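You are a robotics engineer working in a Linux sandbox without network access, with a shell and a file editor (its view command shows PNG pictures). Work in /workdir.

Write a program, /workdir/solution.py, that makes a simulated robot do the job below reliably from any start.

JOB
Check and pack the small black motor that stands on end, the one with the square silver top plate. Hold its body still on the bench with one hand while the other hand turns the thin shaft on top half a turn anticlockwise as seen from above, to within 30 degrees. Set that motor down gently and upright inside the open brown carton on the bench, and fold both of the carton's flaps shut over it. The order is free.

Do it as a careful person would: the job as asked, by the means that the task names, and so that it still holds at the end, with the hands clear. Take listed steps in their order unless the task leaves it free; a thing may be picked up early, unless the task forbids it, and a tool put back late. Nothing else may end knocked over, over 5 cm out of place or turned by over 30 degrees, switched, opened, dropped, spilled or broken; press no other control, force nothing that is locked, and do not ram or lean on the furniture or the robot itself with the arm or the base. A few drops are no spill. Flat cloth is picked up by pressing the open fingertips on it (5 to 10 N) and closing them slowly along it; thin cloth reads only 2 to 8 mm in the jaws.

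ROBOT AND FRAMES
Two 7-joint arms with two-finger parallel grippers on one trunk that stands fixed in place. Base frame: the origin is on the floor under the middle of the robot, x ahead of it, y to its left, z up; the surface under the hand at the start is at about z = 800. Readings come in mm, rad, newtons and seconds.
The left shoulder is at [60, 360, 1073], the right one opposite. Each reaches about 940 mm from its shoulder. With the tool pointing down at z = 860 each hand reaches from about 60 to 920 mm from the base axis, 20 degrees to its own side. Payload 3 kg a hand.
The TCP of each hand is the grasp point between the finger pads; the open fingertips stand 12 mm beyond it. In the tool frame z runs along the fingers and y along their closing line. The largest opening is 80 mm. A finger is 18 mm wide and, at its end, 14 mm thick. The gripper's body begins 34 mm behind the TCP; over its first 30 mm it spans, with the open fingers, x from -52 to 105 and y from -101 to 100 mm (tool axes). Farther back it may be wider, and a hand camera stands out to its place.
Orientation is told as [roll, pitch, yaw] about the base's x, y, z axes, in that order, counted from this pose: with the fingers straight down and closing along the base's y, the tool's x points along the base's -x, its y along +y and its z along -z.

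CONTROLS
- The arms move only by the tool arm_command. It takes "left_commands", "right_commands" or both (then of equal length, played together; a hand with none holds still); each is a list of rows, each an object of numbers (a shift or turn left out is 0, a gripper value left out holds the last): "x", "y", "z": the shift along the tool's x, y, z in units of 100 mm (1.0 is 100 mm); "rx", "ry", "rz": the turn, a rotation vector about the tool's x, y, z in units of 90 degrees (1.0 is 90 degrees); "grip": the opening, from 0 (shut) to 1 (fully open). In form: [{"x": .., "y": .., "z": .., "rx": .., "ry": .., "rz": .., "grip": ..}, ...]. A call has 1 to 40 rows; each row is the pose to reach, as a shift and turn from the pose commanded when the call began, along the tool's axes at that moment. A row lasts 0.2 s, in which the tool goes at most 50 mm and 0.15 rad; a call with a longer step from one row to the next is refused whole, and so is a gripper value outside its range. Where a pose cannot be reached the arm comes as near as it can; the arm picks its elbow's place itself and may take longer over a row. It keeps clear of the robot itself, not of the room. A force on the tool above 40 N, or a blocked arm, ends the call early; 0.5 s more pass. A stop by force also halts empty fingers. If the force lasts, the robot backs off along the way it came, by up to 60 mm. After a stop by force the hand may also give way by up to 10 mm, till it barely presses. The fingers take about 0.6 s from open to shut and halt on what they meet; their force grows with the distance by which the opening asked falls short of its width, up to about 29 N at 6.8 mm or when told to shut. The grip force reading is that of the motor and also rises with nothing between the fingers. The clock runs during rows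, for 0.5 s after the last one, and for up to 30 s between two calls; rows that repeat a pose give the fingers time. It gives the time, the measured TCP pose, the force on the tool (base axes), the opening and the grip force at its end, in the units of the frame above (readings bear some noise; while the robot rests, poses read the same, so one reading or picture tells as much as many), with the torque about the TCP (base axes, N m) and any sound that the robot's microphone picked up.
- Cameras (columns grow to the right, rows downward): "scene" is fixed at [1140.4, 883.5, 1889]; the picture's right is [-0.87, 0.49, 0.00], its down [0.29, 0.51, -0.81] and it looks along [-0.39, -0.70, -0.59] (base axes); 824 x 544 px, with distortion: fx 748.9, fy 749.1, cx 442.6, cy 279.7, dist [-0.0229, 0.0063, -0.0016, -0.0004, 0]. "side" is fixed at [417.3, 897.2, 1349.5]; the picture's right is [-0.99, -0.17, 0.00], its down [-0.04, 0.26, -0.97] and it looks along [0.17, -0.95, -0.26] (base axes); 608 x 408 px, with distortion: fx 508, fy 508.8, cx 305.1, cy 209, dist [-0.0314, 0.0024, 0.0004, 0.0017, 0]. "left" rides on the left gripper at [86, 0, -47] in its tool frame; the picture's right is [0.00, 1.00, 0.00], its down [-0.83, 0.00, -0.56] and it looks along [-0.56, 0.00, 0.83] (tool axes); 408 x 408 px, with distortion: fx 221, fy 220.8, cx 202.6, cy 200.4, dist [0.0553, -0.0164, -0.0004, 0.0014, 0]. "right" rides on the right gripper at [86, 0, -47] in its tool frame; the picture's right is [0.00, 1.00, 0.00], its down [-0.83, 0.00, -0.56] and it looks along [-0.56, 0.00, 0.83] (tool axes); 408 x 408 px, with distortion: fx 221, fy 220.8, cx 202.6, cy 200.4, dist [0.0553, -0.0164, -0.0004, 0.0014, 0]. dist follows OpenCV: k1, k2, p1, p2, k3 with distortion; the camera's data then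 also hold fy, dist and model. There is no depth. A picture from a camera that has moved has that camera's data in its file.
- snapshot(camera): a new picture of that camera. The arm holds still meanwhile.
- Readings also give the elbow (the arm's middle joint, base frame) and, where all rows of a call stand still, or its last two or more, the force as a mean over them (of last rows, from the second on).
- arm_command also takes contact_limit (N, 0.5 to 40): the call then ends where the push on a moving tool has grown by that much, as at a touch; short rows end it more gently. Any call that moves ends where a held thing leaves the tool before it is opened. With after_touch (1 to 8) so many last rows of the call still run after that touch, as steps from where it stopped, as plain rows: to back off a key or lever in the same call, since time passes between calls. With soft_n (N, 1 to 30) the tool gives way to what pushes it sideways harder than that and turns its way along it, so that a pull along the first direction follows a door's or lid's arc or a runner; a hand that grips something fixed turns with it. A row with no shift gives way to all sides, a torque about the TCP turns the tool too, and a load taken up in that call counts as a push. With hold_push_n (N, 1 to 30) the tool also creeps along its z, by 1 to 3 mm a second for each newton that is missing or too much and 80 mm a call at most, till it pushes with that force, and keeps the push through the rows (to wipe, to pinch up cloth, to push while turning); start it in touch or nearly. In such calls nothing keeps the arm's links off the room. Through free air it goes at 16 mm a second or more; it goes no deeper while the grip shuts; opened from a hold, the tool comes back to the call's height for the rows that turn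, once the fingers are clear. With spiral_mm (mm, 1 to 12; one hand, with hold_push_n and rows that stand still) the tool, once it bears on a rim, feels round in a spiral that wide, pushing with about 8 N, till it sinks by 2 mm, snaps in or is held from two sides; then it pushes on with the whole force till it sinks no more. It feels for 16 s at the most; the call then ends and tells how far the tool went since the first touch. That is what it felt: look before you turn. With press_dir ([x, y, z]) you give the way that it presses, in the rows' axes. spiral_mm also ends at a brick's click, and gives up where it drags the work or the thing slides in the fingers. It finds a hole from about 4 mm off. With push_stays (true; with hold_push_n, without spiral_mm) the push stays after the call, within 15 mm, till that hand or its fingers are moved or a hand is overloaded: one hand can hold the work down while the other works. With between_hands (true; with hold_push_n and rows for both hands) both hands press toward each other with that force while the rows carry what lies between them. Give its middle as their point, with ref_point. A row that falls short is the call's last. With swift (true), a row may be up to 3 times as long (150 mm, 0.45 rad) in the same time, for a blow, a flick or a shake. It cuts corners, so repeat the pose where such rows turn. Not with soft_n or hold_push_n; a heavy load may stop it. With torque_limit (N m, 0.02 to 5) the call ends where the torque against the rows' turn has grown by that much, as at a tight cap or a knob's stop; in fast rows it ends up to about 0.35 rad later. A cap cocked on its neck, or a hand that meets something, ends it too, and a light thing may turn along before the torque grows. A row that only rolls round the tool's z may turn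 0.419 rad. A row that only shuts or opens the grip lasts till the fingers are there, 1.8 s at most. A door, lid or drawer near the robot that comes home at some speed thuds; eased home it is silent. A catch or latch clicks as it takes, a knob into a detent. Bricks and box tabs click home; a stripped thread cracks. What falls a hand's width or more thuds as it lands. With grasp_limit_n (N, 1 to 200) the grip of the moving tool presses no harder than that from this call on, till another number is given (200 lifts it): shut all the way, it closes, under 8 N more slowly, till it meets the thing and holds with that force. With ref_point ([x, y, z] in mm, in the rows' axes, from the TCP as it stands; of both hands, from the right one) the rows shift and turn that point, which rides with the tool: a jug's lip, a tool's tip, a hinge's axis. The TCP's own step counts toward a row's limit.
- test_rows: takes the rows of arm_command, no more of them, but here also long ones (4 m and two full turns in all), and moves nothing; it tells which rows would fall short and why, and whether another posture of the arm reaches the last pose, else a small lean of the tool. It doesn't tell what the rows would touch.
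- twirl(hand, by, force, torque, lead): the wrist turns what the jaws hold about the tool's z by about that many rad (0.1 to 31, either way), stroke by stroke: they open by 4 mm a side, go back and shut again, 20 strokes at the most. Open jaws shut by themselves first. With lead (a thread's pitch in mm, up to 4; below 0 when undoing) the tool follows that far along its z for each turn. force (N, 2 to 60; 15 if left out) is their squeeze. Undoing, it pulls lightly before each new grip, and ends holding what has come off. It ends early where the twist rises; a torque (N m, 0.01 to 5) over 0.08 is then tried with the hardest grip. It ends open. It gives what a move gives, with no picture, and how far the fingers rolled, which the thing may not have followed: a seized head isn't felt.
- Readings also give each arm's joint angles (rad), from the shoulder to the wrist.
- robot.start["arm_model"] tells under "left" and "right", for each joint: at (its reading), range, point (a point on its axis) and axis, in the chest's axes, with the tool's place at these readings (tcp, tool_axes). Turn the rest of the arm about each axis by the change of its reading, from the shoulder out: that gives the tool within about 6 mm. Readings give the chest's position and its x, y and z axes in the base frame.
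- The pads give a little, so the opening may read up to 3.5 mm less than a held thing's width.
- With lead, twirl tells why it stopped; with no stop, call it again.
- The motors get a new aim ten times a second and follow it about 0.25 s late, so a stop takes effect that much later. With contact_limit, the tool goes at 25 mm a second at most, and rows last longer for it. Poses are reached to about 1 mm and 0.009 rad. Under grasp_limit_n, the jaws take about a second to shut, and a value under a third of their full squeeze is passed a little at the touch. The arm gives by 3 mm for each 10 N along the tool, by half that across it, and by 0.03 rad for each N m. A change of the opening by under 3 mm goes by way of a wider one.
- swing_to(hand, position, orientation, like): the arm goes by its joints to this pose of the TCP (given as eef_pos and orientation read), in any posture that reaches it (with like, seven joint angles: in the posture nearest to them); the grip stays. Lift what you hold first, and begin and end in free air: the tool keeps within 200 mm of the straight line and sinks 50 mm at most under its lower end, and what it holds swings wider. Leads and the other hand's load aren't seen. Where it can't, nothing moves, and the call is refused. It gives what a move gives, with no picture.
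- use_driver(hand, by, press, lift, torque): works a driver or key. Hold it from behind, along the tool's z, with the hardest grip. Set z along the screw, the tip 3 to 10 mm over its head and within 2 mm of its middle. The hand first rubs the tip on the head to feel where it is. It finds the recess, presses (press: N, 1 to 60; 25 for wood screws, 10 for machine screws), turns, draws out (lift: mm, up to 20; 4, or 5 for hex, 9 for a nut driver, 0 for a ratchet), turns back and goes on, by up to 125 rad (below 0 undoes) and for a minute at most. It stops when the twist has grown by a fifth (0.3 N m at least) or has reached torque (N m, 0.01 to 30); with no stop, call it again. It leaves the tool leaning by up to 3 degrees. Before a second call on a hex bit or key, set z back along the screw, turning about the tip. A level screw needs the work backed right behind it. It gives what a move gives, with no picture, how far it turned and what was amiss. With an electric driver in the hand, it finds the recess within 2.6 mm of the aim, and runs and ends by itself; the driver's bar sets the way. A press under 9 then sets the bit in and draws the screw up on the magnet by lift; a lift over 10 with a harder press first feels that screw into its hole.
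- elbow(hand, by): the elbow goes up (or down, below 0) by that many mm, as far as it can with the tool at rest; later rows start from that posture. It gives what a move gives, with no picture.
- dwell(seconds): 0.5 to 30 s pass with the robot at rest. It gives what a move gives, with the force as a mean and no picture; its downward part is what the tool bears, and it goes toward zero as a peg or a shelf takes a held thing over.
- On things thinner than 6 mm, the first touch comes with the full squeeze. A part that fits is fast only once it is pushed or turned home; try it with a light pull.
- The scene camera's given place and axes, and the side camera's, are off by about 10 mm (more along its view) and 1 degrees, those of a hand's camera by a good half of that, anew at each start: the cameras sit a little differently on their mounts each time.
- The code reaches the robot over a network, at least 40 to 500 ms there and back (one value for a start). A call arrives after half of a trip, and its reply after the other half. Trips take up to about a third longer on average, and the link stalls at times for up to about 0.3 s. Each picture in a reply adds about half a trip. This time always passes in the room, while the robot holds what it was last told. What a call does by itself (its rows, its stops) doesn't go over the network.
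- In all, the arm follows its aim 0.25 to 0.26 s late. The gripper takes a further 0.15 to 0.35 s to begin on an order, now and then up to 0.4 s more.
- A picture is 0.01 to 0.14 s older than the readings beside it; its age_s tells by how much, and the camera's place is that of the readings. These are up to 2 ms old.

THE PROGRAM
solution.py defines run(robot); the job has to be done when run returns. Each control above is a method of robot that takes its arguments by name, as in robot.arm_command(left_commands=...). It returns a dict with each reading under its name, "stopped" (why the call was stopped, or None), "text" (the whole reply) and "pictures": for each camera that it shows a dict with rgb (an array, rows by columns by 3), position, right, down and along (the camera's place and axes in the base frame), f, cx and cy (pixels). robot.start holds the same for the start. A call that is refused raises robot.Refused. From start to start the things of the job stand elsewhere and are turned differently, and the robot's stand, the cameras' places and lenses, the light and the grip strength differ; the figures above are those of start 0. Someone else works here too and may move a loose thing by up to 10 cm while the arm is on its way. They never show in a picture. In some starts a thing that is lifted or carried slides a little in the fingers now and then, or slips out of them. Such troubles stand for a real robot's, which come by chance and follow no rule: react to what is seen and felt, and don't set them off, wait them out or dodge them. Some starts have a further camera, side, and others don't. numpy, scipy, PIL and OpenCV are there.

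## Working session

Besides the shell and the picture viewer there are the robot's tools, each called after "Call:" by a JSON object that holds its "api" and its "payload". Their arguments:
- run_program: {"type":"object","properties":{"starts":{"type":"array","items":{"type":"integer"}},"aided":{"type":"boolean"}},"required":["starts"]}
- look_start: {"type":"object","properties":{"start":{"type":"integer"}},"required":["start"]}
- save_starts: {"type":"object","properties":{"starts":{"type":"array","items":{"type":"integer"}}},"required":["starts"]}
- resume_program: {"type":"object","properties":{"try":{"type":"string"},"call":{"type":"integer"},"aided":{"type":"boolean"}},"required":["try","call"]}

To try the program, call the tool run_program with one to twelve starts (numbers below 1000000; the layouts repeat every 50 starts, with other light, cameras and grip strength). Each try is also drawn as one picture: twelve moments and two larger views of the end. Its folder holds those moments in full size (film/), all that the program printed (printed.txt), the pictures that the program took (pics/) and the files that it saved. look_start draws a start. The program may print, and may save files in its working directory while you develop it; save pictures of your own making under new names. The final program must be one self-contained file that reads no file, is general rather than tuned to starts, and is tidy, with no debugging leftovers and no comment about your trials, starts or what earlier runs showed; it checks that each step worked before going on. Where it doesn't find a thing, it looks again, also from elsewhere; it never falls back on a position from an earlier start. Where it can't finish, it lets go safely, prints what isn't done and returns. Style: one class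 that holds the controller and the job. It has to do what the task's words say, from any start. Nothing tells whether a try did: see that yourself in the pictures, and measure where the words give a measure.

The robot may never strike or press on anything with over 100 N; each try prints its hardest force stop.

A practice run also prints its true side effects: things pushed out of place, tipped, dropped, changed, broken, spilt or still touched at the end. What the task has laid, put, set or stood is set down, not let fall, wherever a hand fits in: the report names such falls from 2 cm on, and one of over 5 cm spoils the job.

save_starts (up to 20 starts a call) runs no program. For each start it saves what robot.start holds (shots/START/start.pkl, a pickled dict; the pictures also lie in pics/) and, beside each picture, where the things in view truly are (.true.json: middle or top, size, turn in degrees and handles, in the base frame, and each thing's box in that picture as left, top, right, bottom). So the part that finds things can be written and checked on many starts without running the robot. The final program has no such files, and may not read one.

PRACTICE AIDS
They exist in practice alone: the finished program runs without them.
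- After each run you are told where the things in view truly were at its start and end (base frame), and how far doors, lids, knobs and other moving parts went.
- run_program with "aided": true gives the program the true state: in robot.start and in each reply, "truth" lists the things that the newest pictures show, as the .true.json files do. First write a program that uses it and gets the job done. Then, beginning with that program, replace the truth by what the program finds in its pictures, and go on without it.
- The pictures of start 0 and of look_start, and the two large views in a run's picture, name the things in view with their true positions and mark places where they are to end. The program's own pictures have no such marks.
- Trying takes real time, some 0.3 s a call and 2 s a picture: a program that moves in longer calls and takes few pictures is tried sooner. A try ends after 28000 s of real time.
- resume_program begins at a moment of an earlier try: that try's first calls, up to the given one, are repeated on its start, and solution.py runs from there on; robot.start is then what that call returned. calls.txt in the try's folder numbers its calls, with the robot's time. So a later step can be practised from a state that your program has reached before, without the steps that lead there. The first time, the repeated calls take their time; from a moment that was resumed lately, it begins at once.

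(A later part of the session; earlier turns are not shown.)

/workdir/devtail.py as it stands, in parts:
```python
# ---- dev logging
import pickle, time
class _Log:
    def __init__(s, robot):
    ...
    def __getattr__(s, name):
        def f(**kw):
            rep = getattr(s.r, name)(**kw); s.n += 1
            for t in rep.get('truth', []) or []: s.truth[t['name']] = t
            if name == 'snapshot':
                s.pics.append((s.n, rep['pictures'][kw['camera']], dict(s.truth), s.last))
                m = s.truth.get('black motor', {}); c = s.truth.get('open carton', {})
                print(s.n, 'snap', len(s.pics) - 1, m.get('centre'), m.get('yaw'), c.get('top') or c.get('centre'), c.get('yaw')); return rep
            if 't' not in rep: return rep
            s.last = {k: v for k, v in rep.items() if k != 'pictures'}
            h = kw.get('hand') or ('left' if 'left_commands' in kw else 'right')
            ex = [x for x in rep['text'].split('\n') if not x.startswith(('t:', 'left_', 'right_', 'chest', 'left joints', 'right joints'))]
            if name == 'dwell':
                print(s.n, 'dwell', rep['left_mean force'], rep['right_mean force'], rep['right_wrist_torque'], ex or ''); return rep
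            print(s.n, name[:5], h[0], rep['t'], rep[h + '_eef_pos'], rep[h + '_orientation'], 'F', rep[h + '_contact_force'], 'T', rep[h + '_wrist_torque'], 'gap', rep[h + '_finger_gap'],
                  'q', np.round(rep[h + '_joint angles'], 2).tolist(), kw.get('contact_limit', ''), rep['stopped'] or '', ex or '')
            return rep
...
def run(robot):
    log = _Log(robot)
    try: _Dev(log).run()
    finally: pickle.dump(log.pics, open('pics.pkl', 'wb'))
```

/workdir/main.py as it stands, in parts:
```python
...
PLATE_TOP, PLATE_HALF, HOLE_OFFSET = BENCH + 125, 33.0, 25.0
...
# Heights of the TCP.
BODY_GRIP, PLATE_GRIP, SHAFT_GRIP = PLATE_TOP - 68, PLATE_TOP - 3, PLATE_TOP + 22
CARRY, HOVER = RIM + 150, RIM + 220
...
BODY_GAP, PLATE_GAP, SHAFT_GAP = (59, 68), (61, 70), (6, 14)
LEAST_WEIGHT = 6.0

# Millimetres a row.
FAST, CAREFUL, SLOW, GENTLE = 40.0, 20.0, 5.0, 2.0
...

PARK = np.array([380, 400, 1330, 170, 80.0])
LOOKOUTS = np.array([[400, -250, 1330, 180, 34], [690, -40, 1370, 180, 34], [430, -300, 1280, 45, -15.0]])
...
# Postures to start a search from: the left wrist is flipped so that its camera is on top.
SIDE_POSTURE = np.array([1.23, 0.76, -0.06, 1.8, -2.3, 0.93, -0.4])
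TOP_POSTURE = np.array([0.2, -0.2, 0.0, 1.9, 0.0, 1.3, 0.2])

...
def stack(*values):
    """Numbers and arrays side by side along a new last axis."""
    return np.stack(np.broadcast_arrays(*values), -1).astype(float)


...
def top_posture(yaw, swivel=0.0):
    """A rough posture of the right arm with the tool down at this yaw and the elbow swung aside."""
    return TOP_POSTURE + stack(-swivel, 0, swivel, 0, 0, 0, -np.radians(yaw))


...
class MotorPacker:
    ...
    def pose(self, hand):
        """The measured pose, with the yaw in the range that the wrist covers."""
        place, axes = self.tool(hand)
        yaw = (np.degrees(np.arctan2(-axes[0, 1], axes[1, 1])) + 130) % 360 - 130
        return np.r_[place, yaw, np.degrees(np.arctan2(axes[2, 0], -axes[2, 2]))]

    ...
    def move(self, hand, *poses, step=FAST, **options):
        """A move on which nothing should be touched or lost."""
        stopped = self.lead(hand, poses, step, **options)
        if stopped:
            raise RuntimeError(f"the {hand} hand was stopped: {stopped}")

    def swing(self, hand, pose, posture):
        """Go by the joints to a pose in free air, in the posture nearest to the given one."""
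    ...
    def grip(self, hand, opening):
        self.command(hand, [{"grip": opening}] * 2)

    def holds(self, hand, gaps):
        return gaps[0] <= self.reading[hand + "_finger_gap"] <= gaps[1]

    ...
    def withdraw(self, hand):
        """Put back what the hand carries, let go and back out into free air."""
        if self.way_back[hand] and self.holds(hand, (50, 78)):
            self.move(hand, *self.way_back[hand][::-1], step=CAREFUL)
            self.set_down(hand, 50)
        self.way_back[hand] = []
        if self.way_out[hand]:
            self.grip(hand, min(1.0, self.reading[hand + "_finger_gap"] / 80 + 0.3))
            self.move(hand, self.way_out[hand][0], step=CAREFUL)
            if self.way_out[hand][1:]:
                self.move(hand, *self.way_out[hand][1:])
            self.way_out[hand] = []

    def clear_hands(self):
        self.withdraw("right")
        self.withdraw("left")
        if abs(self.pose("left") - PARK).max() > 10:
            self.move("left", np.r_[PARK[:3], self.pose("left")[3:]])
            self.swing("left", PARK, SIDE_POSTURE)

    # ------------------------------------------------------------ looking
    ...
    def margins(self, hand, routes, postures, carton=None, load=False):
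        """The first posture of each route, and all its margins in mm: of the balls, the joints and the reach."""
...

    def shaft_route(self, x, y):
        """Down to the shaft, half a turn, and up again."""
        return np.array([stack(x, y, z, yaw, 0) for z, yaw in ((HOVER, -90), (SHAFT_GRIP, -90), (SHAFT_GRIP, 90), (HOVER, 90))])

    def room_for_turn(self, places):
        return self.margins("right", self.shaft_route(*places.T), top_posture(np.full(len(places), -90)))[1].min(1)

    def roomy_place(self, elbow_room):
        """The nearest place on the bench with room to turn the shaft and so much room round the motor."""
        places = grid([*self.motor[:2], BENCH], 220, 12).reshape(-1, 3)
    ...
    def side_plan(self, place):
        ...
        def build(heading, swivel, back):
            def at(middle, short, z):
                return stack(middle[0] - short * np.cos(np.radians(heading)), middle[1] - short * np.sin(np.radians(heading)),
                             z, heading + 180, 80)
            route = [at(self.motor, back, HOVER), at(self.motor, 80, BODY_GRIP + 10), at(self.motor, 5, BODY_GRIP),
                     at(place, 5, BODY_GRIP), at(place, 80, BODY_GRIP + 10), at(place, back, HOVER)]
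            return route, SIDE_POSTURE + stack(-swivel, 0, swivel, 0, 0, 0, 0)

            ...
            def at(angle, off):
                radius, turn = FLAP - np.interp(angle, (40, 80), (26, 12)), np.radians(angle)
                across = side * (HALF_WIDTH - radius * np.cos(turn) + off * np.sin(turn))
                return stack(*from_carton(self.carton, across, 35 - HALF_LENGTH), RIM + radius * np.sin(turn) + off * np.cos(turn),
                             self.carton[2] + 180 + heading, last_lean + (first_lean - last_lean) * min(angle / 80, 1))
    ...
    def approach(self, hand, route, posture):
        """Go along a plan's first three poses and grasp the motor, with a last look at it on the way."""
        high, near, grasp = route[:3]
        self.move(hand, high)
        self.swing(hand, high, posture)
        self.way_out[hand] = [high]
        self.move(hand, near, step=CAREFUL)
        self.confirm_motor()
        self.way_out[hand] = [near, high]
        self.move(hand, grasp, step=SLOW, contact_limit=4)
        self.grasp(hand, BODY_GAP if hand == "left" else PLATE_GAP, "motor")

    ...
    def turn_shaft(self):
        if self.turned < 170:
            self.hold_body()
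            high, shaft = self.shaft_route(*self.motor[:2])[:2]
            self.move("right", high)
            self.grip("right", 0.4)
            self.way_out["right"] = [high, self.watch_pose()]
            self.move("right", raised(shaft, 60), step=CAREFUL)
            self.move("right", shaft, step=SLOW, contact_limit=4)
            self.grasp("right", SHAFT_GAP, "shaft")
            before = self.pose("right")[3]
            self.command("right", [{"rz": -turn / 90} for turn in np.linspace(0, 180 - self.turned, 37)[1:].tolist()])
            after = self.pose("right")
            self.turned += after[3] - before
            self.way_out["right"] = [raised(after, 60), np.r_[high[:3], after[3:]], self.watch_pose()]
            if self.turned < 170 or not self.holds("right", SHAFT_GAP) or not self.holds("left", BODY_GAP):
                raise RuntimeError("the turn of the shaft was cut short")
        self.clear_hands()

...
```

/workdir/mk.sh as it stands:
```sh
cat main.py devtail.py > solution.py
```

```bash
cd /workdir; python3 - <<'E'
import re
s=open('main.py').read()
def rep(a,b,n=1):
    global s
    assert s.count(a)>=1,a
    s=s.replace(a,b)
rep("PARK = np.array([380, 400, 1330, 170, 80.0])","PARK = np.array([560, 350, 1350, 215, 80.0])")
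rep("SIDE_POSTURE = np.array([1.23, 0.76, -0.06, 1.8, -2.3, 0.93, -0.4])\n","PARK_POSTURE = np.array([-0.57, -0.7, 0.56, 2.37, -1.17, 0.51, -1.52])\nSIDE_POSTURE = np.array([1.23, 0.76, -0.06, 1.8, -2.3, 0.93, -0.4])\n")
rep("PLATE_TOP - 3, PLATE_TOP + 22","PLATE_TOP - 3, PLATE_TOP + 23")
rep("""            self.move("left", np.r_[PARK[:3], self.pose("left")[3:]])
            self.swing("left", PARK, SIDE_POSTURE)
""","""            if self.pose("left")[4] < 45:
                self.move("left", np.r_[PARK[:3], 0, 0])
            self.swing("left", PARK, PARK_POSTURE)
""")
rep("""self.grip(hand, min(1.0, self.reading[hand + "_finger_gap"] / 80 + 0.3))""","""self.grip(hand, SHAFT_OPENING if self.holds(hand, (-5, 35)) else 1.0)""")
rep("LEAST_WEIGHT = 6.0\n","LEAST_WEIGHT = 6.0\nSHAFT_OPENING = 0.35\n")
rep("""        self.move(hand, high)
        self.swing(hand, high, posture)
""","""        self.swing(hand, high, posture)
""")
rep("at(self.motor, 5, BODY_GRIP)","at(self.motor, 6, BODY_GRIP)"); rep("at(place, 5, BODY_GRIP)","at(place, 6, BODY_GRIP)")
rep("""    def shaft_route(self, x, y):
        \"\"\"Down to the shaft, half a turn, and up again.\"\"\"
        return np.array([stack(x, y, z, yaw, 0) for z, yaw in ((HOVER, -90), (SHAFT_GRIP, -90), (SHAFT_GRIP, 90), (HOVER, 90))])

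    def room_for_turn(self, places):
        return self.margins("right", self.shaft_route(*places.T), top_posture(np.full(len(places), -90)))[1].min(1)
""","""    def room_for_turn(self, places):
        \"\"\"The right hand's least margin on the way down to a shaft at each place, round and up again.\"\"\"
        route = [stack(*places.T, z, yaw, 0) for z, yaw in ((HOVER, -55), (SHAFT_GRIP, -55), (SHAFT_GRIP, 170), (HOVER, 170))]
        return self.margins("right", np.array(route), top_posture(route[0][:, 3]))[1].min(1)
""")
rep("""            high, shaft = self.shaft_route(*self.motor[:2])[:2]
            self.move("right", high)
            self.grip("right", 0.4)
""","""            # The open fingers stand across the left hand's line, clear of its camera.
            high, shaft = (stack(*self.motor[:2], z, self.pose("left")[3] - 180, 0) for z in (HOVER, SHAFT_GRIP))
            self.swing("right", high, top_posture(high[3]))
            self.grip("right", SHAFT_OPENING)
""")
open('main.py','w').write(s)
d=open('devtail.py').read()
d=d.replace("import pickle, time\n","""import pickle, time, builtins
_f = open('log.txt', 'w')
def print(*a):
    t = ' '.join(map(str, a)); _f.write(t + '\\n'); _f.flush()
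    if t.startswith(('Setback', 'Not done', 'Done', 'NOTE')): builtins.print(t[:230])
""").replace("_f = open('log.txt', 'w')\n","").replace("    log = _Log(robot)\n","    global _f\n    _f = open('log.txt', 'w'); log = _Log(robot)\n")
d=d.replace("kw.get('contact_limit', ''), rep['stopped'] or '', ex or '')","kw.get('contact_limit', ''), ex or '')\n            if ex and 'changed by as much' not in str(ex): print('NOTE', s.n, ex)")
open('devtail.py','w').write(d)
E
sed -i 's/put(j,.left.,PARK,SIDE_POSTURE)/put(j,"left",PARK,PARK_POSTURE)/' off.py; sh mk.sh; python3 off.py $(seq 0 39) | cut -c1-200
```

```text
0 room 35 shift [0. 0.] side [42:35 0:38 10:45] -26.0 pack [37:24 35:25 36:32] (array([ -4., -16.]), np.float64(112.0)) fold [1:6 3:25 42:35] fold [1:6 0:19 3:25] 3.6
1 room -14 shift [ -4. -40.] side [42:35 30:49 20:57] -22.0 pack [37:25 4:29 11:32] (array([130., -12.]), np.float64(114.0)) fold [1:6 3:25 42:35] fold [1:6 0:19 3:25] 3.9
2 room 26 shift [0. 0.] side [42:35 30:36 20:37] -33.0 pack [37:25 45:35 10:36] (array([166., -21.]), np.float64(113.0)) fold [1:6 3:25 42:35] fold [1:6 0:19 3:25] 3.7
3 room 15 shift [0. 0.] side [42:35 10:38 1:38] -40.0 pack [37:25 1:31 41:32] (array([154.,  -8.]), np.float64(124.0)) fold [1:6 3:25 42:35] fold [1:6 0:19 3:25] 3.7
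4 room 35 shift [0. 0.] side [42:35 10:65 17:72] -13.0 pack [28:15 17:16 27:16] (array([ 44., -22.]), np.float64(105.0)) fold [1:6 3:25 42:35] fold [1:5 0:11 38:19] 3.6
5 room 35 shift [0. 0.] side [42:35 30:42 22:51] -22.0 pack [37:24 27:32 28:33] (array([ 97., -15.]), np.float64(118.0)) fold [1:6 3:25 42:35] fold [1:6 0:19 3:25] 3.5
6 room 35 shift [0. 0.] side [42:35 30:36 20:41] -24.0 pack [37:24 25:34 45:35] (array([105., -17.]), np.float64(116.0)) fold [1:6 3:25 42:35] fold [1:6 0:19 3:25] 3.5
7 room 35 shift [0. 0.] side [1:22 42:35 3:35] -46.0 pack [17:15 28:15 27:17] (array([ 72., -21.]), np.float64(104.0)) fold [1:6 3:25 42:35] fold [1:5 0:11 38:19] 3.6
8 room 13 shift [0. 0.] side [42:35 30:67 17:78] -14.0 pack [37:25 45:35 0:35] (array([ 87., -18.]), np.float64(113.0)) fold [1:6 3:25 42:35] fold [1:6 0:19 3:25] 3.4
9 room 35 shift [0. 0.] side [42:35 30:39 20:52] -15.0 pack [37:24 27:33 17:34] (array([ 86., -20.]), np.float64(118.0)) fold [1:6 3:25 42:35] fold [1:6 0:19 3:25] 3.3
10 room 35 shift [0. 0.] side [42:35 30:39 20:50] -19.0 pack [37:25 10:30 28:31] (array([ 79., -17.]), np.float64(106.0)) fold [1:6 3:25 42:35] fold [1:6 0:19 3:25] 3.3
11 room 35 shift [0. 0.] side [42:35 1:38 3:49] -46.0 pack [37:24 17:26 27:30] (array([130., -16.]), np.float64(118.0)) fold [1:6 3:25 42:35] fold [1:6 0:19 3:25] 3.4
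12 room 17 shift [0. 0.] side [42:35 1:38 10:41] -47.0 pack [37:24 1:27 35:33] (array([168., -10.]), np.float64(111.0)) fold [1:6 3:25 42:35] fold [1:6 0:19 3:25] 3.3
13 room 35 shift [0. 0.] side [42:35 20:40 30:49] -33.0 pack [37:25 28:31 29:35] (array([ 95., -12.]), np.float64(119.0)) fold [1:6 3:25 42:35] fold [1:6 0:19 3:25] 3.3
14 room 35 shift [0. 0.] side [42:35 30:49 10:53] -23.0 pack [37:25 28:29 10:30] (array([ 47., -16.]), np.float64(103.0)) fold [1:6 3:25 42:35] fold [1:6 0:19 3:25] 3.4
15 room -28 shift [-52. -64.] side [42:35 0:35 30:37] -23.0 pack [37:24 11:28 28:29] (array([181.,  -5.]), np.float64(124.0)) fold [1:6 3:25 42:35] fold [1:6 0:19 3:25] 3.7
16 room 35 shift [0. 0.] side [1:18 3:31 10:33] -50.0 pack [35:14 36:20 37:20] (array([ 90., -13.]), np.float64(125.0)) fold [1:6 3:25 42:35] fold [1:6 0:19 3:25] 3.4
17 room -28 shift [-28. -64.] side [42:35 30:58 17:69] -18.0 pack [37:25 10:34 45:35] (array([115., -21.]), np.float64(112.0)) fold [1:6 3:25 42:35] fold [1:6 0:19 3:25] 3.6
18 room 15 shift [0. 0.] side [42:35 30:43 20:57] -18.0 pack [37:25 35:30 4:32] (array([127.,  -6.]), np.float64(123.0)) fold [1:6 3:25 42:35] fold [1:6 0:19 3:25] 3.3
19 room -32 shift [-64. -76.] side [42:35 30:47 1:52] -14.0 pack [37:24 26:35 45:35] (array([ 66., -18.]), np.float64(115.0)) fold [1:6 3:25 42:35] fold [1:6 0:19 3:25] 3.5
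20 room 30 shift [0. 0.] side [42:35 15:37 20:37] -29.0 pack [37:25 41:30 28:33] (array([76., -6.]), np.float64(138.0)) fold [1:6 3:25 42:35] fold [1:6 0:19 3:25] 3.1
21 room 16 shift [0. 0.] side [42:35 30:71 17:75] -9.0 pack [37:25 10:34 45:35] (array([ 65., -22.]), np.float64(113.0)) fold [1:6 3:25 42:35] fold [1:6 0:19 3:25] 3.1
22 room 35 shift [0. 0.] side [42:35 30:41 10:45] -14.0 pack [37:25 0:27 11:31] (array([118.,  -8.]), np.float64(114.0)) fold [1:6 3:25 42:35] fold [1:6 0:19 3:25] 3.0
23 room 2 shift [ -4. -28.] side [42:35 17:68 30:88] -8.0 pack [28:14 17:15 27:16] (array([ 80., -22.]), np.float64(103.0)) fold [1:6 3:25 42:35] fold [1:5 0:11 38:20] 3.3
24 room -2 shift [-16. -28.] side [42:35 30:44 20:56] -11.0 pack [37:24 41:29 45:35] (array([ 89., -10.]), np.float64(117.0)) fold [1:6 3:25 42:35] fold [1:6 0:19 3:25] 3.3
25 room -31 shift [-40. -76.] side [42:35 30:56 17:66] -17.0 pack [37:24 45:35 28:35] (array([106., -17.]), np.float64(116.0)) fold [1:6 3:25 42:35] fold [1:6 0:19 3:25] 3.4
26 room 31 shift [0. 0.] side [42:35 30:42 15:48] -11.0 pack [37:25 45:35 27:40] (array([189.,  -7.]), np.float64(131.0)) fold [1:6 3:25 42:35] fold [1:6 0:19 3:25] 3.1
27 room 35 shift [0. 0.] side [42:35 30:37 20:48] -24.0 pack [37:25 45:35 11:35] (array([155., -16.]), np.float64(123.0)) fold [1:6 3:25 42:35] fold [1:6 0:19 3:25] 3.2
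28 room 35 shift [0. 0.] side [42:35 20:37 30:38] -25.0 pack [37:24 26:33 27:34] (array([183., -18.]), np.float64(119.0)) fold [1:6 3:25 42:35] fold [1:6 0:19 3:25] 3.1
29 room 13 shift [0. 0.] side [42:35 30:36 10:36] -36.0 pack [37:25 28:34 45:35] (array([174., -14.]), np.float64(129.0)) fold [1:6 3:25 42:35] fold [1:6 0:19 3:25] 3.1
30 room 31 shift [0. 0.] side [1:23 42:35 30:35] -51.0 pack [35:14 36:20 37:20] (array([ 93., -16.]), np.float64(123.0)) fold [1:6 3:25 42:35] fold [1:6 0:19 3:25] 3.2
31 room 35 shift [0. 0.] side [42:35 10:35 1:38] -34.0 pack [37:24 17:29 27:30] (array([149., -16.]), np.float64(120.0)) fold [1:6 3:25 42:35] fold [1:6 0:19 3:25] 3.2
32 room 5 shift [ -4. -28.] side [42:35 17:66 30:67] -21.0 pack [37:25 25:30 27:30] (array([118., -22.]), np.float64(105.0)) fold [1:6 3:25 42:35] fold [1:6 0:19 3:25] 3.4
33 room 35 shift [0. 0.] side [42:35 39:35 1:38] -45.0 pack [37:24 27:30 28:31] (array([ 35., -19.]), np.float64(115.0)) fold [1:6 3:25 42:35] fold [1:6 0:19 3:25] 3.0
34 room 2 shift [-28. -16.] side [42:35 20:37 15:37] -29.0 pack [37:24 28:32 41:34] (array([64., -3.]), np.float64(130.0)) fold [1:6 3:25 42:35] fold [1:6 0:19 3:25] 3.4
35 room 27 shift [0. 0.] side [42:35 20:36 15:37] -41.0 pack [37:24 28:31 27:32] (array([155., -10.]), np.float64(115.0)) fold [1:6 3:25 42:35] fold [1:6 0:19 3:25] 3.1
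36 room 35 shift [0. 0.] side [42:35 30:55 10:61] -23.0 pack [37:25 45:35 17:38] (array([ 99., -17.]), np.float64(123.0)) fold [1:6 3:25 42:35] fold [1:6 0:19 3:25] 3.0
37 room 4 shift [-16. -16.] side [42:35 30:49 17:70] -6.0 pack [37:24 26:34 45:35] (array([101., -21.]), np.float64(118.0)) fold [1:6 3:25 42:35] fold [1:6 0:19 3:25] 3.3
38 room 3 shift [-16. -16.] side [42:35 30:49 17:63] -6.0 pack [37:24 0:34 45:35] (array([ 63., -13.]), np.float64(133.0)) fold [1:6 3:25 42:35] fold [1:6 0:19 3:25] 3.3
39 room 27 shift [0. 0.] side [42:35 30:41 15:44] -13.0 pack [37:25 4:32 41:33] (array([108., -21.]), np.float64(106.0)) fold [1:6 3:25 42:35] fold [1:6 0:19 3:25] 3.0
```

Call:
{"api": "run_program", "payload": {"starts": [19,4,16,3,38,33], "aided": true}}

```text
start 19: the program ran to its end; ended at 562 s after 245 calls; force stops 3, the hardest at 40 N; side effects: none; picture: runs/013_start19/film.png
truly, at the start (base frame, mm): black motor middle [505.0, -159.0, 862.0], turned -114.0 degrees; black motor shaft middle [505.0, -159.0, 940.0], turned to 0.0 degrees (shut 0.0, open 360.0); open carton top [770.0, 30.0, 804.0], turned 78.0 degrees; open carton back flap middle [587.0, 69.0, 1066.0], turned to 120.1 degrees (shut 0.0, open 190.0); open carton front flap middle [905.0, 1.0, 1075.0], turned to 80.0 degrees (shut 0.0, open 190.0)
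truly, at the end (base frame, mm): black motor middle [758.0, -29.0, 866.0], turned -71.0 degrees; black motor shaft middle [758.0, -29.0, 944.0], turned to 178.8 degrees (shut 0.0, open 360.0); open carton top [770.0, 30.0, 804.0], turned 78.0 degrees; open carton back flap middle [696.0, 46.0, 1002.0], turned to -0.0 degrees (shut 0.0, open 190.0); open carton front flap middle [844.0, 14.0, 1002.0], turned to -0.0 degrees (shut 0.0, open 190.0)
truly, parts that move: black motor shaft turns from 0 (shut) to 360 (open) degrees: 0 at the start, -0.2 to 178.8 on the way, 178.8 at the end; open carton back flap turns from 0 (shut) to 190 (open) degrees: 120.1 at the start, -0 to 120.3 on the way, -0 at the end; open carton front flap turns from 0 (shut) to 190 (open) degrees: 80 at the start, -0 to 80 on the way, -0 at the end
hardest at 40 N']
NOTE 153 ['stops so far: 3, the hardest at 40 N']
NOTE 156 ['stops so far: 3, the hardest at 40 N']
NOTE 159 ['stops so far: 3, the hardest at 40 N']
NOTE 162 ['stops so far: 3, the hardest at 40 N']
NOTE 163 ['stops so far: 3, the hardest at 40 N']
NOTE 166 ['stops so far: 3, the hardest at 40 N']
NOTE 167 ['stops so far: 3, the hardest at 40 N']
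NOTE 168 ['stops so far: 3, the hardest at 40 N']
NOTE 172 ['stops so far: 3, the hardest at 40 N']
NOTE 173 ['stops so far: 3, the hardest at 40 N']
NOTE 176 ['stops so far: 3, the hardest at 40 N']
NOTE 177 ['stops so far: 3, the hardest at 40 N']
NOTE 180 ['stops so far: 3, the hardest at 40 N']
NOTE 181 ['stops so far: 3, the hardest at 40 N']
NOTE 184 ['stops so far: 3, the hardest at 40 N']
NOTE 186 ['stops so far: 3, the hardest at 40 N']
NOTE 188 ['stops so far: 3, the hardest at 40 N']
NOTE 189 ['stops so far: 3, the hardest at 40 N']
NOTE 192 ['stops so far: 3, the hardest at 40 N']
NOTE 193 ['stops so far: 3, the hardest at 40 N']
NOTE 194 ['stops so far: 3, the hardest at 40 N']
NOTE 195 ['stops so far: 3, the hardest at 40 N']
NOTE 196 ['stops so far: 3, the hardest at 40 N']
NOTE 199 ['stops so far: 3, the hardest at 40 N']
NOTE 202 ['stops so far: 3, the hardest at 40 N']
NOTE 205 ['stops so far: 3, the hardest at 40 N']
NOTE 206 ['stops so far: 3, the hardest at 40 N']
NOTE 209 ['stops so far: 3, the hardest at 40 N']
NOTE 210 ['stops so far: 3, the hardest at 40 N']
NOTE 211 ['stops so far: 3, the hardest at 40 N']
NOTE 212 ['stops so far: 3, the hardest at 40 N']
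NOTE 214 ['stops so far: 3, the hardest at 40 N']
NOTE 215 ['stops so far: 3, the hardest at 40 N']
NOTE 216 ['stops so far: 3, the hardest at 40 N']
NOTE 217 ['stops so far: 3, the hardest at 40 N']
NOTE 220 ['stops so far: 3, the hardest at 40 N']
NOTE 223 ['stops so far: 3, the hardest at 40 N']
NOTE 226 ['stops so far: 3, the hardest at 40 N']
NOTE 227 ['stops so far: 3, the hardest at 40 N']
NOTE 230 ['stops so far: 3, the hardest at 40 N']
NOTE 231 ['stops so far: 3, the hardest at 40 N']
NOTE 232 ['stops so far: 3, the hardest at 40 N']
NOTE 234 ['stops so far: 3, the hardest at 40 N']
NOTE 235 ['stops so far: 3, the hardest at 40 N']
NOTE 236 ['stops so far: 3, the hardest at 40 N']
NOTE 237 ['stops so far: 3, the hardest at 40 N']
NOTE 240 ['stops so far: 3, the hardest at 40 N']
NOTE 243 ['stops so far: 3, the hardest at 40 N']
Done: the shaft is turned, the motor stands in the carton and the flaps are shut.

start 4: the program ran to its end; ended at 588 s after 236 calls; force stops 0; side effects: none; picture: runs/013_start4/film.png
truly, at the start (base frame, mm): black motor middle [487.0, -221.0, 862.0], turned 134.0 degrees; black motor shaft middle [487.0, -221.0, 940.0], turned to 0.0 degrees (shut 0.0, open 360.0); open carton top [820.0, 80.0, 804.0], turned 78.0 degrees; open carton back flap middle [637.0, 119.0, 1066.0], turned to 120.1 degrees (shut 0.0, open 190.0); open carton front flap middle [955.0, 51.0, 1075.0], turned to 80.0 degrees (shut 0.0, open 190.0)
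truly, at the end (base frame, mm): black motor middle [778.0, 17.0, 866.0], turned -173.0 degrees; black motor shaft middle [778.0, 17.0, 944.0], turned to 189.5 degrees (shut 0.0, open 360.0); open carton back flap middle [746.0, 96.0, 1002.0], turned to -0.0 degrees (shut 0.0, open 190.0); open carton front flap middle [894.0, 64.0, 1002.0], turned to -0.0 degrees (shut 0.0, open 190.0)
truly, parts that move: black motor shaft turns from 0 (shut) to 360 (open) degrees: 0 at the start, 0 to 189.5 on the way, 189.5 at the end; open carton back flap turns from 0 (shut) to 190 (open) degrees: 120.1 at the start, -0 to 120.3 on the way, -0 at the end; open carton front flap turns from 0 (shut) to 190 (open) degrees: 80 at the start, -0 to 80 on the way, -0 at the end
Setback: the motor is not between the fingers.
NOTE 109 ['stopped in row 10 (right hand): the held thing left the tool; the commanded pose is now the measured one']
Setback: the right hand was stopped: stopped in row 10 (right hand): the held thing left the tool; the commanded pose is now the measured one.
Setback: the right hand was stopped: stopped in row 19 (right hand): the force on the tool changed by as much as was asked; the commanded pose now lies on the row's line, as far along as the tool got.
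NOTE 226 ['right hand out of reach, approached as far as the arm can: row 4 (row 4: the arm is stretched; short by 22.0 mm and 0.0 rad)']
Setback: the right hand falls short of its pose.
Done: the shaft is turned, the motor stands in the carton and the flaps are shut.

start 16: the program ran to its end; ended at 444 s after 207 calls; force stops 0; side effects: none; picture: runs/013_start16/film.png
truly, at the start (base frame, mm): black motor middle [439.0, -370.0, 862.0], turned 90.0 degrees; black motor shaft middle [439.0, -370.0, 940.0], turned to 0.0 degrees (shut 0.0, open 360.0); open carton top [770.0, 30.0, 804.0], turned 78.0 degrees; open carton back flap middle [587.0, 69.0, 1066.0], turned to 120.1 degrees (shut 0.0, open 190.0); open carton front flap middle [905.0, 1.0, 1075.0], turned to 80.0 degrees (shut 0.0, open 190.0)
truly, at the end (base frame, mm): black motor middle [757.0, -32.0, 866.0], turned 119.0 degrees; black motor shaft middle [757.0, -32.0, 944.0], turned to 180.9 degrees (shut 0.0, open 360.0); open carton top [770.0, 30.0, 804.0], turned 78.0 degrees; open carton back flap middle [696.0, 46.0, 1002.0], turned to -0.0 degrees (shut 0.0, open 190.0); open carton front flap middle [844.0, 14.0, 1002.0], turned to -0.0 degrees (shut 0.0, open 190.0)
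truly, parts that move: black motor shaft turns from 0 (shut) to 360 (open) degrees: 0 at the start, 0 to 180.9 on the way, 180.9 at the end; open carton back flap turns from 0 (shut) to 190 (open) degrees: 120.1 at the start, -0 to 120.2 on the way, -0 at the end; open carton front flap turns from 0 (shut) to 190 (open) degrees: 80 at the start, -0 to 80 on the way, -0 at the end
Setback: the right hand was stopped: stopped in row 2 (right hand): the force on the tool changed by as much as was asked; the commanded pose now lies on the row's line, as far along as the tool got.
Done: the shaft is turned, the motor stands in the carton and the flaps are shut.

start 3: the program ran to its end; ended at 324 s after 149 calls; force stops 0; side effects: none; picture: runs/013_start3/film.png
truly, at the start (base frame, mm): black motor middle [351.0, -246.0, 862.0], turned 64.0 degrees; black motor shaft middle [351.0, -246.0, 940.0], turned to 0.0 degrees (shut 0.0, open 360.0); open carton top [670.0, 130.0, 804.0], turned 78.0 degrees; open carton back flap middle [487.0, 169.0, 1066.0], turned to 120.1 degrees (shut 0.0, open 190.0); open carton front flap middle [805.0, 101.0, 1075.0], turned to 80.0 degrees (shut 0.0, open 190.0); brake motor middle [523.0, -188.0, 849.0], turned -1.0 degrees
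truly, at the end (base frame, mm): black motor middle [656.0, 94.0, 866.0], turned 26.0 degrees; black motor shaft middle [656.0, 94.0, 944.0], turned to 191.2 degrees (shut 0.0, open 360.0); open carton top [670.0, 130.0, 804.0], turned 78.0 degrees; open carton back flap middle [596.0, 146.0, 1002.0], turned to -0.0 degrees (shut 0.0, open 190.0); open carton front flap middle [744.0, 114.0, 1002.0], turned to -0.0 degrees (shut 0.0, open 190.0); brake motor middle [530.0, -296.0, 849.0], turned -3.0 degrees; brake motor middle [341.0, -370.0, 849.0], turned -180.0 degrees
truly, parts that move: black motor shaft turns from 0 (shut) to 360 (open) degrees: 0 at the start, 0 to 191.2 on the way, 191.2 at the end; open carton back flap turns from 0 (shut) to 190 (open) degrees: 120.1 at the start, -0 to 120.2 on the way, -0 at the end; open carton front flap turns from 0 (shut) to 190 (open) degrees: 80 at the start, -0 to 80 on the way, -0 at the end
Done: the shaft is turned, the motor stands in the carton and the flaps are shut.

start 38: the program ran to its end; ended at 782 s after 378 calls; force stops 0; side effects: none; picture: runs/013_start38/film.png
truly, at the start (base frame, mm): black motor middle [374.0, -130.0, 862.0], turned 63.0 degrees; black motor shaft middle [374.0, -130.0, 940.0], turned to 0.0 degrees (shut 0.0, open 360.0); open carton top [670.0, 130.0, 804.0], turned 78.0 degrees; open carton back flap middle [487.0, 169.0, 1066.0], turned to 120.1 degrees (shut 0.0, open 190.0); open carton front flap middle [805.0, 101.0, 1075.0], turned to 80.0 degrees (shut 0.0, open 190.0)
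truly, at the end (base frame, mm): black motor middle [310.0, -125.0, 862.0], turned 61.0 degrees; black motor shaft middle [310.0, -125.0, 940.0], turned to 176.9 degrees (shut 0.0, open 360.0); open carton top [670.0, 130.0, 804.0], turned 78.0 degrees; open carton back flap middle [487.0, 169.0, 1066.0], turned to 120.1 degrees (shut 0.0, open 190.0); open carton front flap middle [805.0, 101.0, 1075.0], turned to 80.0 degrees (shut 0.0, open 190.0); brake motor middle [523.0, -188.0, 849.0], turned -1.0 degrees; brake motor middle [341.0, -370.0, 849.0], turned -180.0 degrees
truly, parts that move: black motor shaft turns from 0 (shut) to 360 (open) degrees: 0 at the start, -1.7 to 177.9 on the way, 176.9 at the end; open carton back flap turns from 0 (shut) to 190 (open) degrees: 120.1 at the start, 120.1 to 120.1 on the way, 120.1 at the end; open carton front flap turns from 0 (shut) to 190 (open) degrees: 80 at the start, 80 to 80 on the way, 80 at the end
Setback: the carton is no longer where it was seen.
Setback: the right hand was stopped: stopped in row 12 (right hand): the force on the tool changed by as much as was asked; the commanded pose now lies on the row's line, as far along as the tool got.
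Setback: the carton is no longer where it was seen.
Setback: the carton is no longer where it was seen.
Setback: the carton is no longer where it was seen.
Setback: the carton is no longer where it was seen.
Not done: packing the motor, folding the flaps.

start 33: the program ran to its end; ended at 386 s after 155 calls; force stops 0; side effects: none; picture: runs/013_start33/film.png
truly, at the start (base frame, mm): black motor middle [447.0, -397.0, 862.0], turned 35.0 degrees; black motor shaft middle [447.0, -397.0, 940.0], turned to 0.0 degrees (shut 0.0, open 360.0); open carton top [820.0, -20.0, 804.0], turned 78.0 degrees; open carton back flap middle [637.0, 19.0, 1066.0], turned to 120.1 degrees (shut 0.0, open 190.0); open carton front flap middle [955.0, -49.0, 1075.0], turned to 80.0 degrees (shut 0.0, open 190.0); brake motor middle [673.0, -338.0, 849.0], turned -1.0 degrees; brake motor middle [680.0, -446.0, 849.0], turned -3.0 degrees
truly, at the end (base frame, mm): black motor middle [797.0, -70.0, 866.0], turned 98.0 degrees; black motor shaft middle [797.0, -70.0, 944.0], turned to 178.0 degrees (shut 0.0, open 360.0); open carton top [820.0, -20.0, 804.0], turned 78.0 degrees; open carton back flap middle [636.0, 19.0, 1066.0], turned to 120.3 degrees (shut 0.0, open 190.0); open carton front flap middle [954.0, -49.0, 1075.0], turned to 79.9 degrees (shut 0.0, open 190.0); open carton middle [820.0, -20.0, 900.0], turned 78.0 degrees; brake motor middle [673.0, -338.0, 849.0], turned -1.0 degrees
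truly, parts that move: black motor shaft turns from 0 (shut) to 360 (open) degrees: 0 at the start, -0.9 to 178.1 on the way, 178 at the end; open carton back flap turns from 0 (shut) to 190 (open) degrees: 120.1 at the start, 120.1 to 120.3 on the way, 120.3 at the end; open carton front flap turns from 0 (shut) to 190 (open) degrees: 80 at the start, 79.9 to 80 on the way, 79.9 at the end
Setback: the motor is not seen upright in the carton.
NOTE 111 ['right hand out of reach, approached as far as the arm can: row 16 (row 16: the arm is stretched; short by 11.0 mm and 0.052 rad)']
Setback: the right hand falls short of its pose.
NOTE 122 ['right hand out of reach, approached as far as the arm can: row 16 (row 16: the arm is stretched; short by 12.0 mm and 0.052 rad)']
Setback: the right hand falls short of its pose.
NOTE 133 ['right hand out of reach, approached as far as the arm can: row 16 (row 16: the arm is stretched; short by 18.0 mm and 0.105 rad)']
Setback: the right hand falls short of its pose.
NOTE 144 ['right hand out of reach, approached as far as the arm can: row 16 (row 16: the arm is stretched; short by 13.0 mm and 0.052 rad)']
Setback: the right hand falls short of its pose.
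NOTE 155 ['right hand out of reach, approached as far as the arm can: row 16 (row 16: the arm is stretched; short by 14.0 mm and 0.07 rad)']
Setback: the right hand falls short of its pose.
Not done: packing the motor, folding the flaps.
```

```bash
cd /workdir; cat > lg.sh <<'E'
# usage: lg.sh run from to
awk -v a=$2 -v b=$3 '{ if ($1 ~ /^[0-9]+$/) n=$1; if (n>=a && n<=b) print }' runs/$1/log.txt | grep -v -e '^NOTE' -e 'carton_match' | sed -e 's/; the commanded.*//' -e "s/\['stops so far[^]]*\]//" -e 's/the force on the tool changed by as much as was asked/TOUCH/' -e 's/, / /g' -e 's/arm_c //' | cut -c1-${4:-230}
E
grep -n -e Setback -e 'stopped in' runs/013_start19/log.txt | grep -v NOTE | cut -c1-330; sh lg.sh 013_start19 25 50 330
```

```text
56:36 arm_c l 80.5 [436.5, -233.7, 856.1] [-0.012, 1.396, 2.887] F [-0.2, -1.3, -10.0] T [-0.01, 0.05, 0.03] gap 62.5 q [1.03, 0.75, 0.19, 1.86, -2.1, 1.19, -0.54] 5 ["stopped in row 8 (left hand): the force on the tool changed by as much as was asked; the commanded pose now lies on the row's line, as far along as the tool got"]
186:125 arm_c r 278.9 [686.7, -52.0, 1152.3] [-0.003, -0.305, 1.843] F [-0.8, 0.5, -11.9] T [-0.02, -0.01, 0.01] gap 65.7 q [0.14, 0.45, 0.32, 1.29, 0.17, 1.37, -1.45] 6 ["stopped in row 11 (right hand): the force on the tool changed by as much as was asked; the commanded pose now lies on the row's line, as far along as the tool
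187:Setback: the right hand was stopped: stopped in row 11 (right hand): the force on the tool changed by as much as was asked; the commanded pose now lies on the row's line, as far along as the tool got.
189:127 arm_c r 287.4 [441.1, -234.9, 939.4] [0.002, -0.297, 1.152] F [-3.6, -1.1, 7.0] T [-0.17, -0.35, -0.06] gap 52.6 q [-0.02, -0.28, 0.34, 2.79, 0.68, 0.51, -1.41]  ['stops so far: 1, the hardest at 40 N', 'stopped in row 17 (right hand): the force on the tool passed its limit at 40 N (the readings are from after the stop);
191:Setback: the right hand was stopped: stopped in row 17 (right hand): the force on the tool passed its limit at 40 N (the readings are from after the stop); the commanded pose is now the measured one.
194:129 arm_c r 296.2 [442.1, -233.9, 939.5] [0.0, -0.304, 1.154] F [0.5, 0.0, -0.2] T [0.0, -0.03, 0.02] gap 52.6 q [-0.03, -0.27, 0.35, 2.78, 0.7, 0.51, -1.43]  ['stops so far: 2, the hardest at 40 N', 'stopped in row 18 (right hand): the force on the tool passed its limit at 40 N (the readings are from after the stop); the co
196:Setback: the right hand was stopped: stopped in row 18 (right hand): the force on the tool passed its limit at 40 N (the readings are from after the stop); the commanded pose is now the measured one.
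199:131 arm_c r 305.0 [442.9, -238.1, 939.3] [0.002, -0.305, 1.15] F [-0.4, -0.2, 0.4] T [-0.01, 0.0, 0.01] gap 52.6 q [-0.04, -0.27, 0.35, 2.78, 0.7, 0.51, -1.44]  ['stops so far: 3, the hardest at 40 N', 'stopped in row 18 (right hand): the force on the tool passed its limit at 40 N (the readings are from after the stop); the 
201:Setback: the right hand was stopped: stopped in row 18 (right hand): the force on the tool passed its limit at 40 N (the readings are from after the stop); the commanded pose is now the measured one.
206:134 arm_c r 314.9 [444.0, -235.6, 939.7] [0.002, -0.305, 1.147] F [-1.1, -1.0, 0.7] T [-0.01, 0.01, -0.03] gap 52.7 q [-0.05, -0.27, 0.37, 2.78, 0.7, 0.51, -1.44] 5 ['stops so far: 3, the hardest at 40 N', "stopped in row 2 (right hand): the force on the tool changed by as much as was asked; the commanded pose now lies on th
299:182 arm_c r 423.4 [758.1, -28.2, 929.4] [0.004, -0.244, 1.899] F [-1.1, 0.6, -9.0] T [-0.03, -0.03, 0.01] gap 66.2 q [0.21, 0.91, 0.3, 1.1, 0.01, 1.14, -1.51] 5 ['stops so far: 3, the hardest at 40 N', "stopped in row 16 (right hand): the force on the tool changed by as much as was asked; the commanded pose now lies on the r
354:213 arm_c r 492.6 [707.6, -135.9, 1018.8] [-0.003, 0.291, 2.931] F [-0.2, -0.7, 0.5] T [0.0, -0.01, 0.0] gap 0.1 q [-0.43, 0.52, 0.91, 1.78, -0.75, 0.9, -2.13] 4 ['heard: thud', 'stops so far: 3, the hardest at 40 N', "stopped in row 14 (right hand): the force on the tool changed by as much as was asked; the commanded pose n
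391:233 arm_c r 540.4 [765.0, -147.8, 1018.9] [-0.009, 0.285, 2.929] F [0.4, 0.3, 0.4] T [0.04, 0.0, -0.01] gap 0.2 q [-0.22, 0.61, 0.68, 1.55, -0.64, 0.93, -2.26] 4 ['heard: thud', 'stops so far: 3, the hardest at 40 N', "stopped in row 15 (right hand): the force on the tool changed by as much as was asked; the commanded pose n
25 r 50.4 [523.4 -231.9 1221.0] [-0.005 0.0 0.002] F [1.3 0.3 1.0] T [-0.03 0.01 0.0] gap 79.9 q [0.13 -0.26 0.12 1.96 0.03 1.43 0.24]  
26 r 53.9 [544.5 -309.3 1222.7] [0.002 0.0 1.567] F [-0.2 -0.6 -0.2] T [-0.02 0.0 0.03] gap 79.9 q [0.22 -0.23 -0.11 1.94 -0.02 1.44 -1.44]  
    plan left 0.9 s [(42 35) (30 46) (0 60) (22 62) (1 64)] [[394.0 -132.0 1222.0 166.0 80.0] [428.0 -140.0 867.0 166.0 80.0] [500.0 -158.0 857.0 166.0 80.0] [436.0 -234.0 857.0 166.0 80.0] [364.0 -216.0 867.0 166.0 80.0] [330.0 -208.0 1222.0 166.0 80.0]] [1.0 -0.19 0.14 2.23 -1.71 0.88 -1.1]
27 swing l 58.0 [393.5 -131.7 1221.6] [-0.009 1.398 2.889] F [0.4 0.6 0.6] T [-0.01 -0.02 0.01] gap 80.0 q [0.96 -0.19 0.19 2.23 -1.71 0.88 -1.1]  
28 l 62.5 [426.0 -141.4 868.6] [-0.009 1.398 2.889] F [-0.1 -0.9 0.1] T [-0.04 -0.04 -0.01] gap 80.0 q [0.99 0.55 0.17 2.19 -2.17 1.22 -0.4]  
29 dwell [0.1 -0.15 0.0] [-0.06 -0.29 -0.26] [-0.04 0.02 0.02] 
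30 snap 7 [505.0 -159.0 862.0] -114.0 [770.0 30.0 900.0] 78.0
    find_plate [506.1 -159.6 65.7]
31 l 68.1 [500.6 -156.7 855.8] [0.0 1.389 2.89] F [-0.4 -0.1 1.2] T [0.02 -0.01 -0.01] gap 80.0 q [0.92 0.66 0.11 2.0 -2.26 1.1 -0.42] 4 
32 l 70.1 [500.1 -157.2 856.1] [-0.007 1.389 2.883] F [1.3 -0.7 1.2] T [0.06 0.12 -0.06] gap 62.5 q [0.92 0.66 0.11 2.0 -2.26 1.1 -0.42]  
33 l 72.0 [500.4 -157.5 865.2] [0.009 1.388 2.899] F [-0.3 0.2 -12.1] T [-0.01 0.06 0.0] gap 62.5 q [0.92 0.64 0.11 2.01 -2.26 1.09 -0.43]  
34 dwell [0.14 0.03 -11.39] [-0.03 -0.15 0.07] [0.0 -0.02 0.01] 
35 l 78.3 [436.4 -233.7 867.0] [0.031 1.401 2.93] F [-0.8 -0.2 -12.2] T [0.01 0.03 -0.03] gap 62.5 q [1.02 0.72 0.19 1.87 -2.1 1.19 -0.54] 6 
36 l 80.5 [436.5 -233.7 856.1] [-0.012 1.396 2.887] F [-0.2 -1.3 -10.0] T [-0.01 0.05 0.03] gap 62.5 q [1.03 0.75 0.19 1.86 -2.1 1.19 -0.54] 5 ["stopped in row 8 (left hand): TOUCH
37 dwell [0.09 0.36 -10.29] [-0.13 0.09 -0.05] [0.0 -0.01 0.0] 
38 l 83.0 [437.0 -234.6 855.9] [0.002 1.398 2.901] F [0.8 -1.2 -0.1] T [-0.01 0.29 -0.04] gap 62.5 q [1.03 0.75 0.19 1.86 -2.1 1.19 -0.54]  
39 dwell [0.07 0.31 2.27] [0.4 0.22 0.23] [0.06 0.01 0.0] 
40 l 87.0 [437.0 -234.6 855.9] [0.005 1.403 2.904] F [-0.6 0.3 -1.0] T [0.03 -0.02 -0.02] gap 79.9 q [1.03 0.75 0.18 1.86 -2.11 1.2 -0.54]  
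41 l 88.1 [437.0 -234.5 855.8] [0.005 1.403 2.902] F [0.4 0.7 0.7] T [0.05 -0.02 0.01] gap 79.9 q [1.03 0.75 0.18 1.86 -2.11 1.2 -0.54]  
42 l 89.8 [363.8 -214.9 864.3] [0.019 1.394 2.915] F [-0.1 -0.3 0.4] T [0.0 0.01 -0.01] gap 79.9 q [1.09 0.65 0.24 2.03 -2.02 1.29 -0.5]  
43 l 92.5 [330.9 -210.5 1221.1] [-0.033 1.393 2.862] F [0.4 0.2 -0.5] T [0.0 0.0 0.0] gap 79.9 q [1.03 -0.02 0.32 2.05 -1.61 1.07 -1.15]  
44 swing l 95.9 [560.3 350.0 1349.7] [-0.016 1.396 -2.548] F [0.5 0.5 0.7] T [-0.04 0.04 0.01] gap 79.9 q [-0.5 -0.68 0.46 2.36 -1.2 0.43 -1.59]  
45 r 97.0 [544.4 -309.4 1222.7] [0.002 0.0 1.566] F [-0.2 0.9 0.1] T [-0.01 0.0 -0.03] gap 79.9 q [0.22 -0.23 -0.11 1.94 -0.02 1.44 -1.44]  
46 swing r 99.7 [399.7 -249.7 1329.8] [0.0 0.595 3.142] F [-0.7 -0.1 -0.2] T [-0.01 0.0 0.0] gap 79.9 q [0.27 -0.92 0.08 2.37 -0.13 1.12 -2.78]  
47 dwell [-0.16 0.01 -0.06] [0.09 -0.23 -0.01] [0.01 0.0 0.02] 
48 snap 8 [442.0 -236.0 862.0] -114.0 [770.0 30.0 804.0] 78.0
49 r 104.2 [690.9 -40.6 1369.1] [0.002 0.597 -3.138] F [-0.4 -0.7 0.3] T [0.01 0.0 0.0] gap 79.9 q [0.31 0.28 0.3 1.14 -0.42 1.24 -2.53]  
50 dwell [0.11 -0.18 0.14] [-0.03 0.0 0.01] [0.0 0.01 -0.01] 
```

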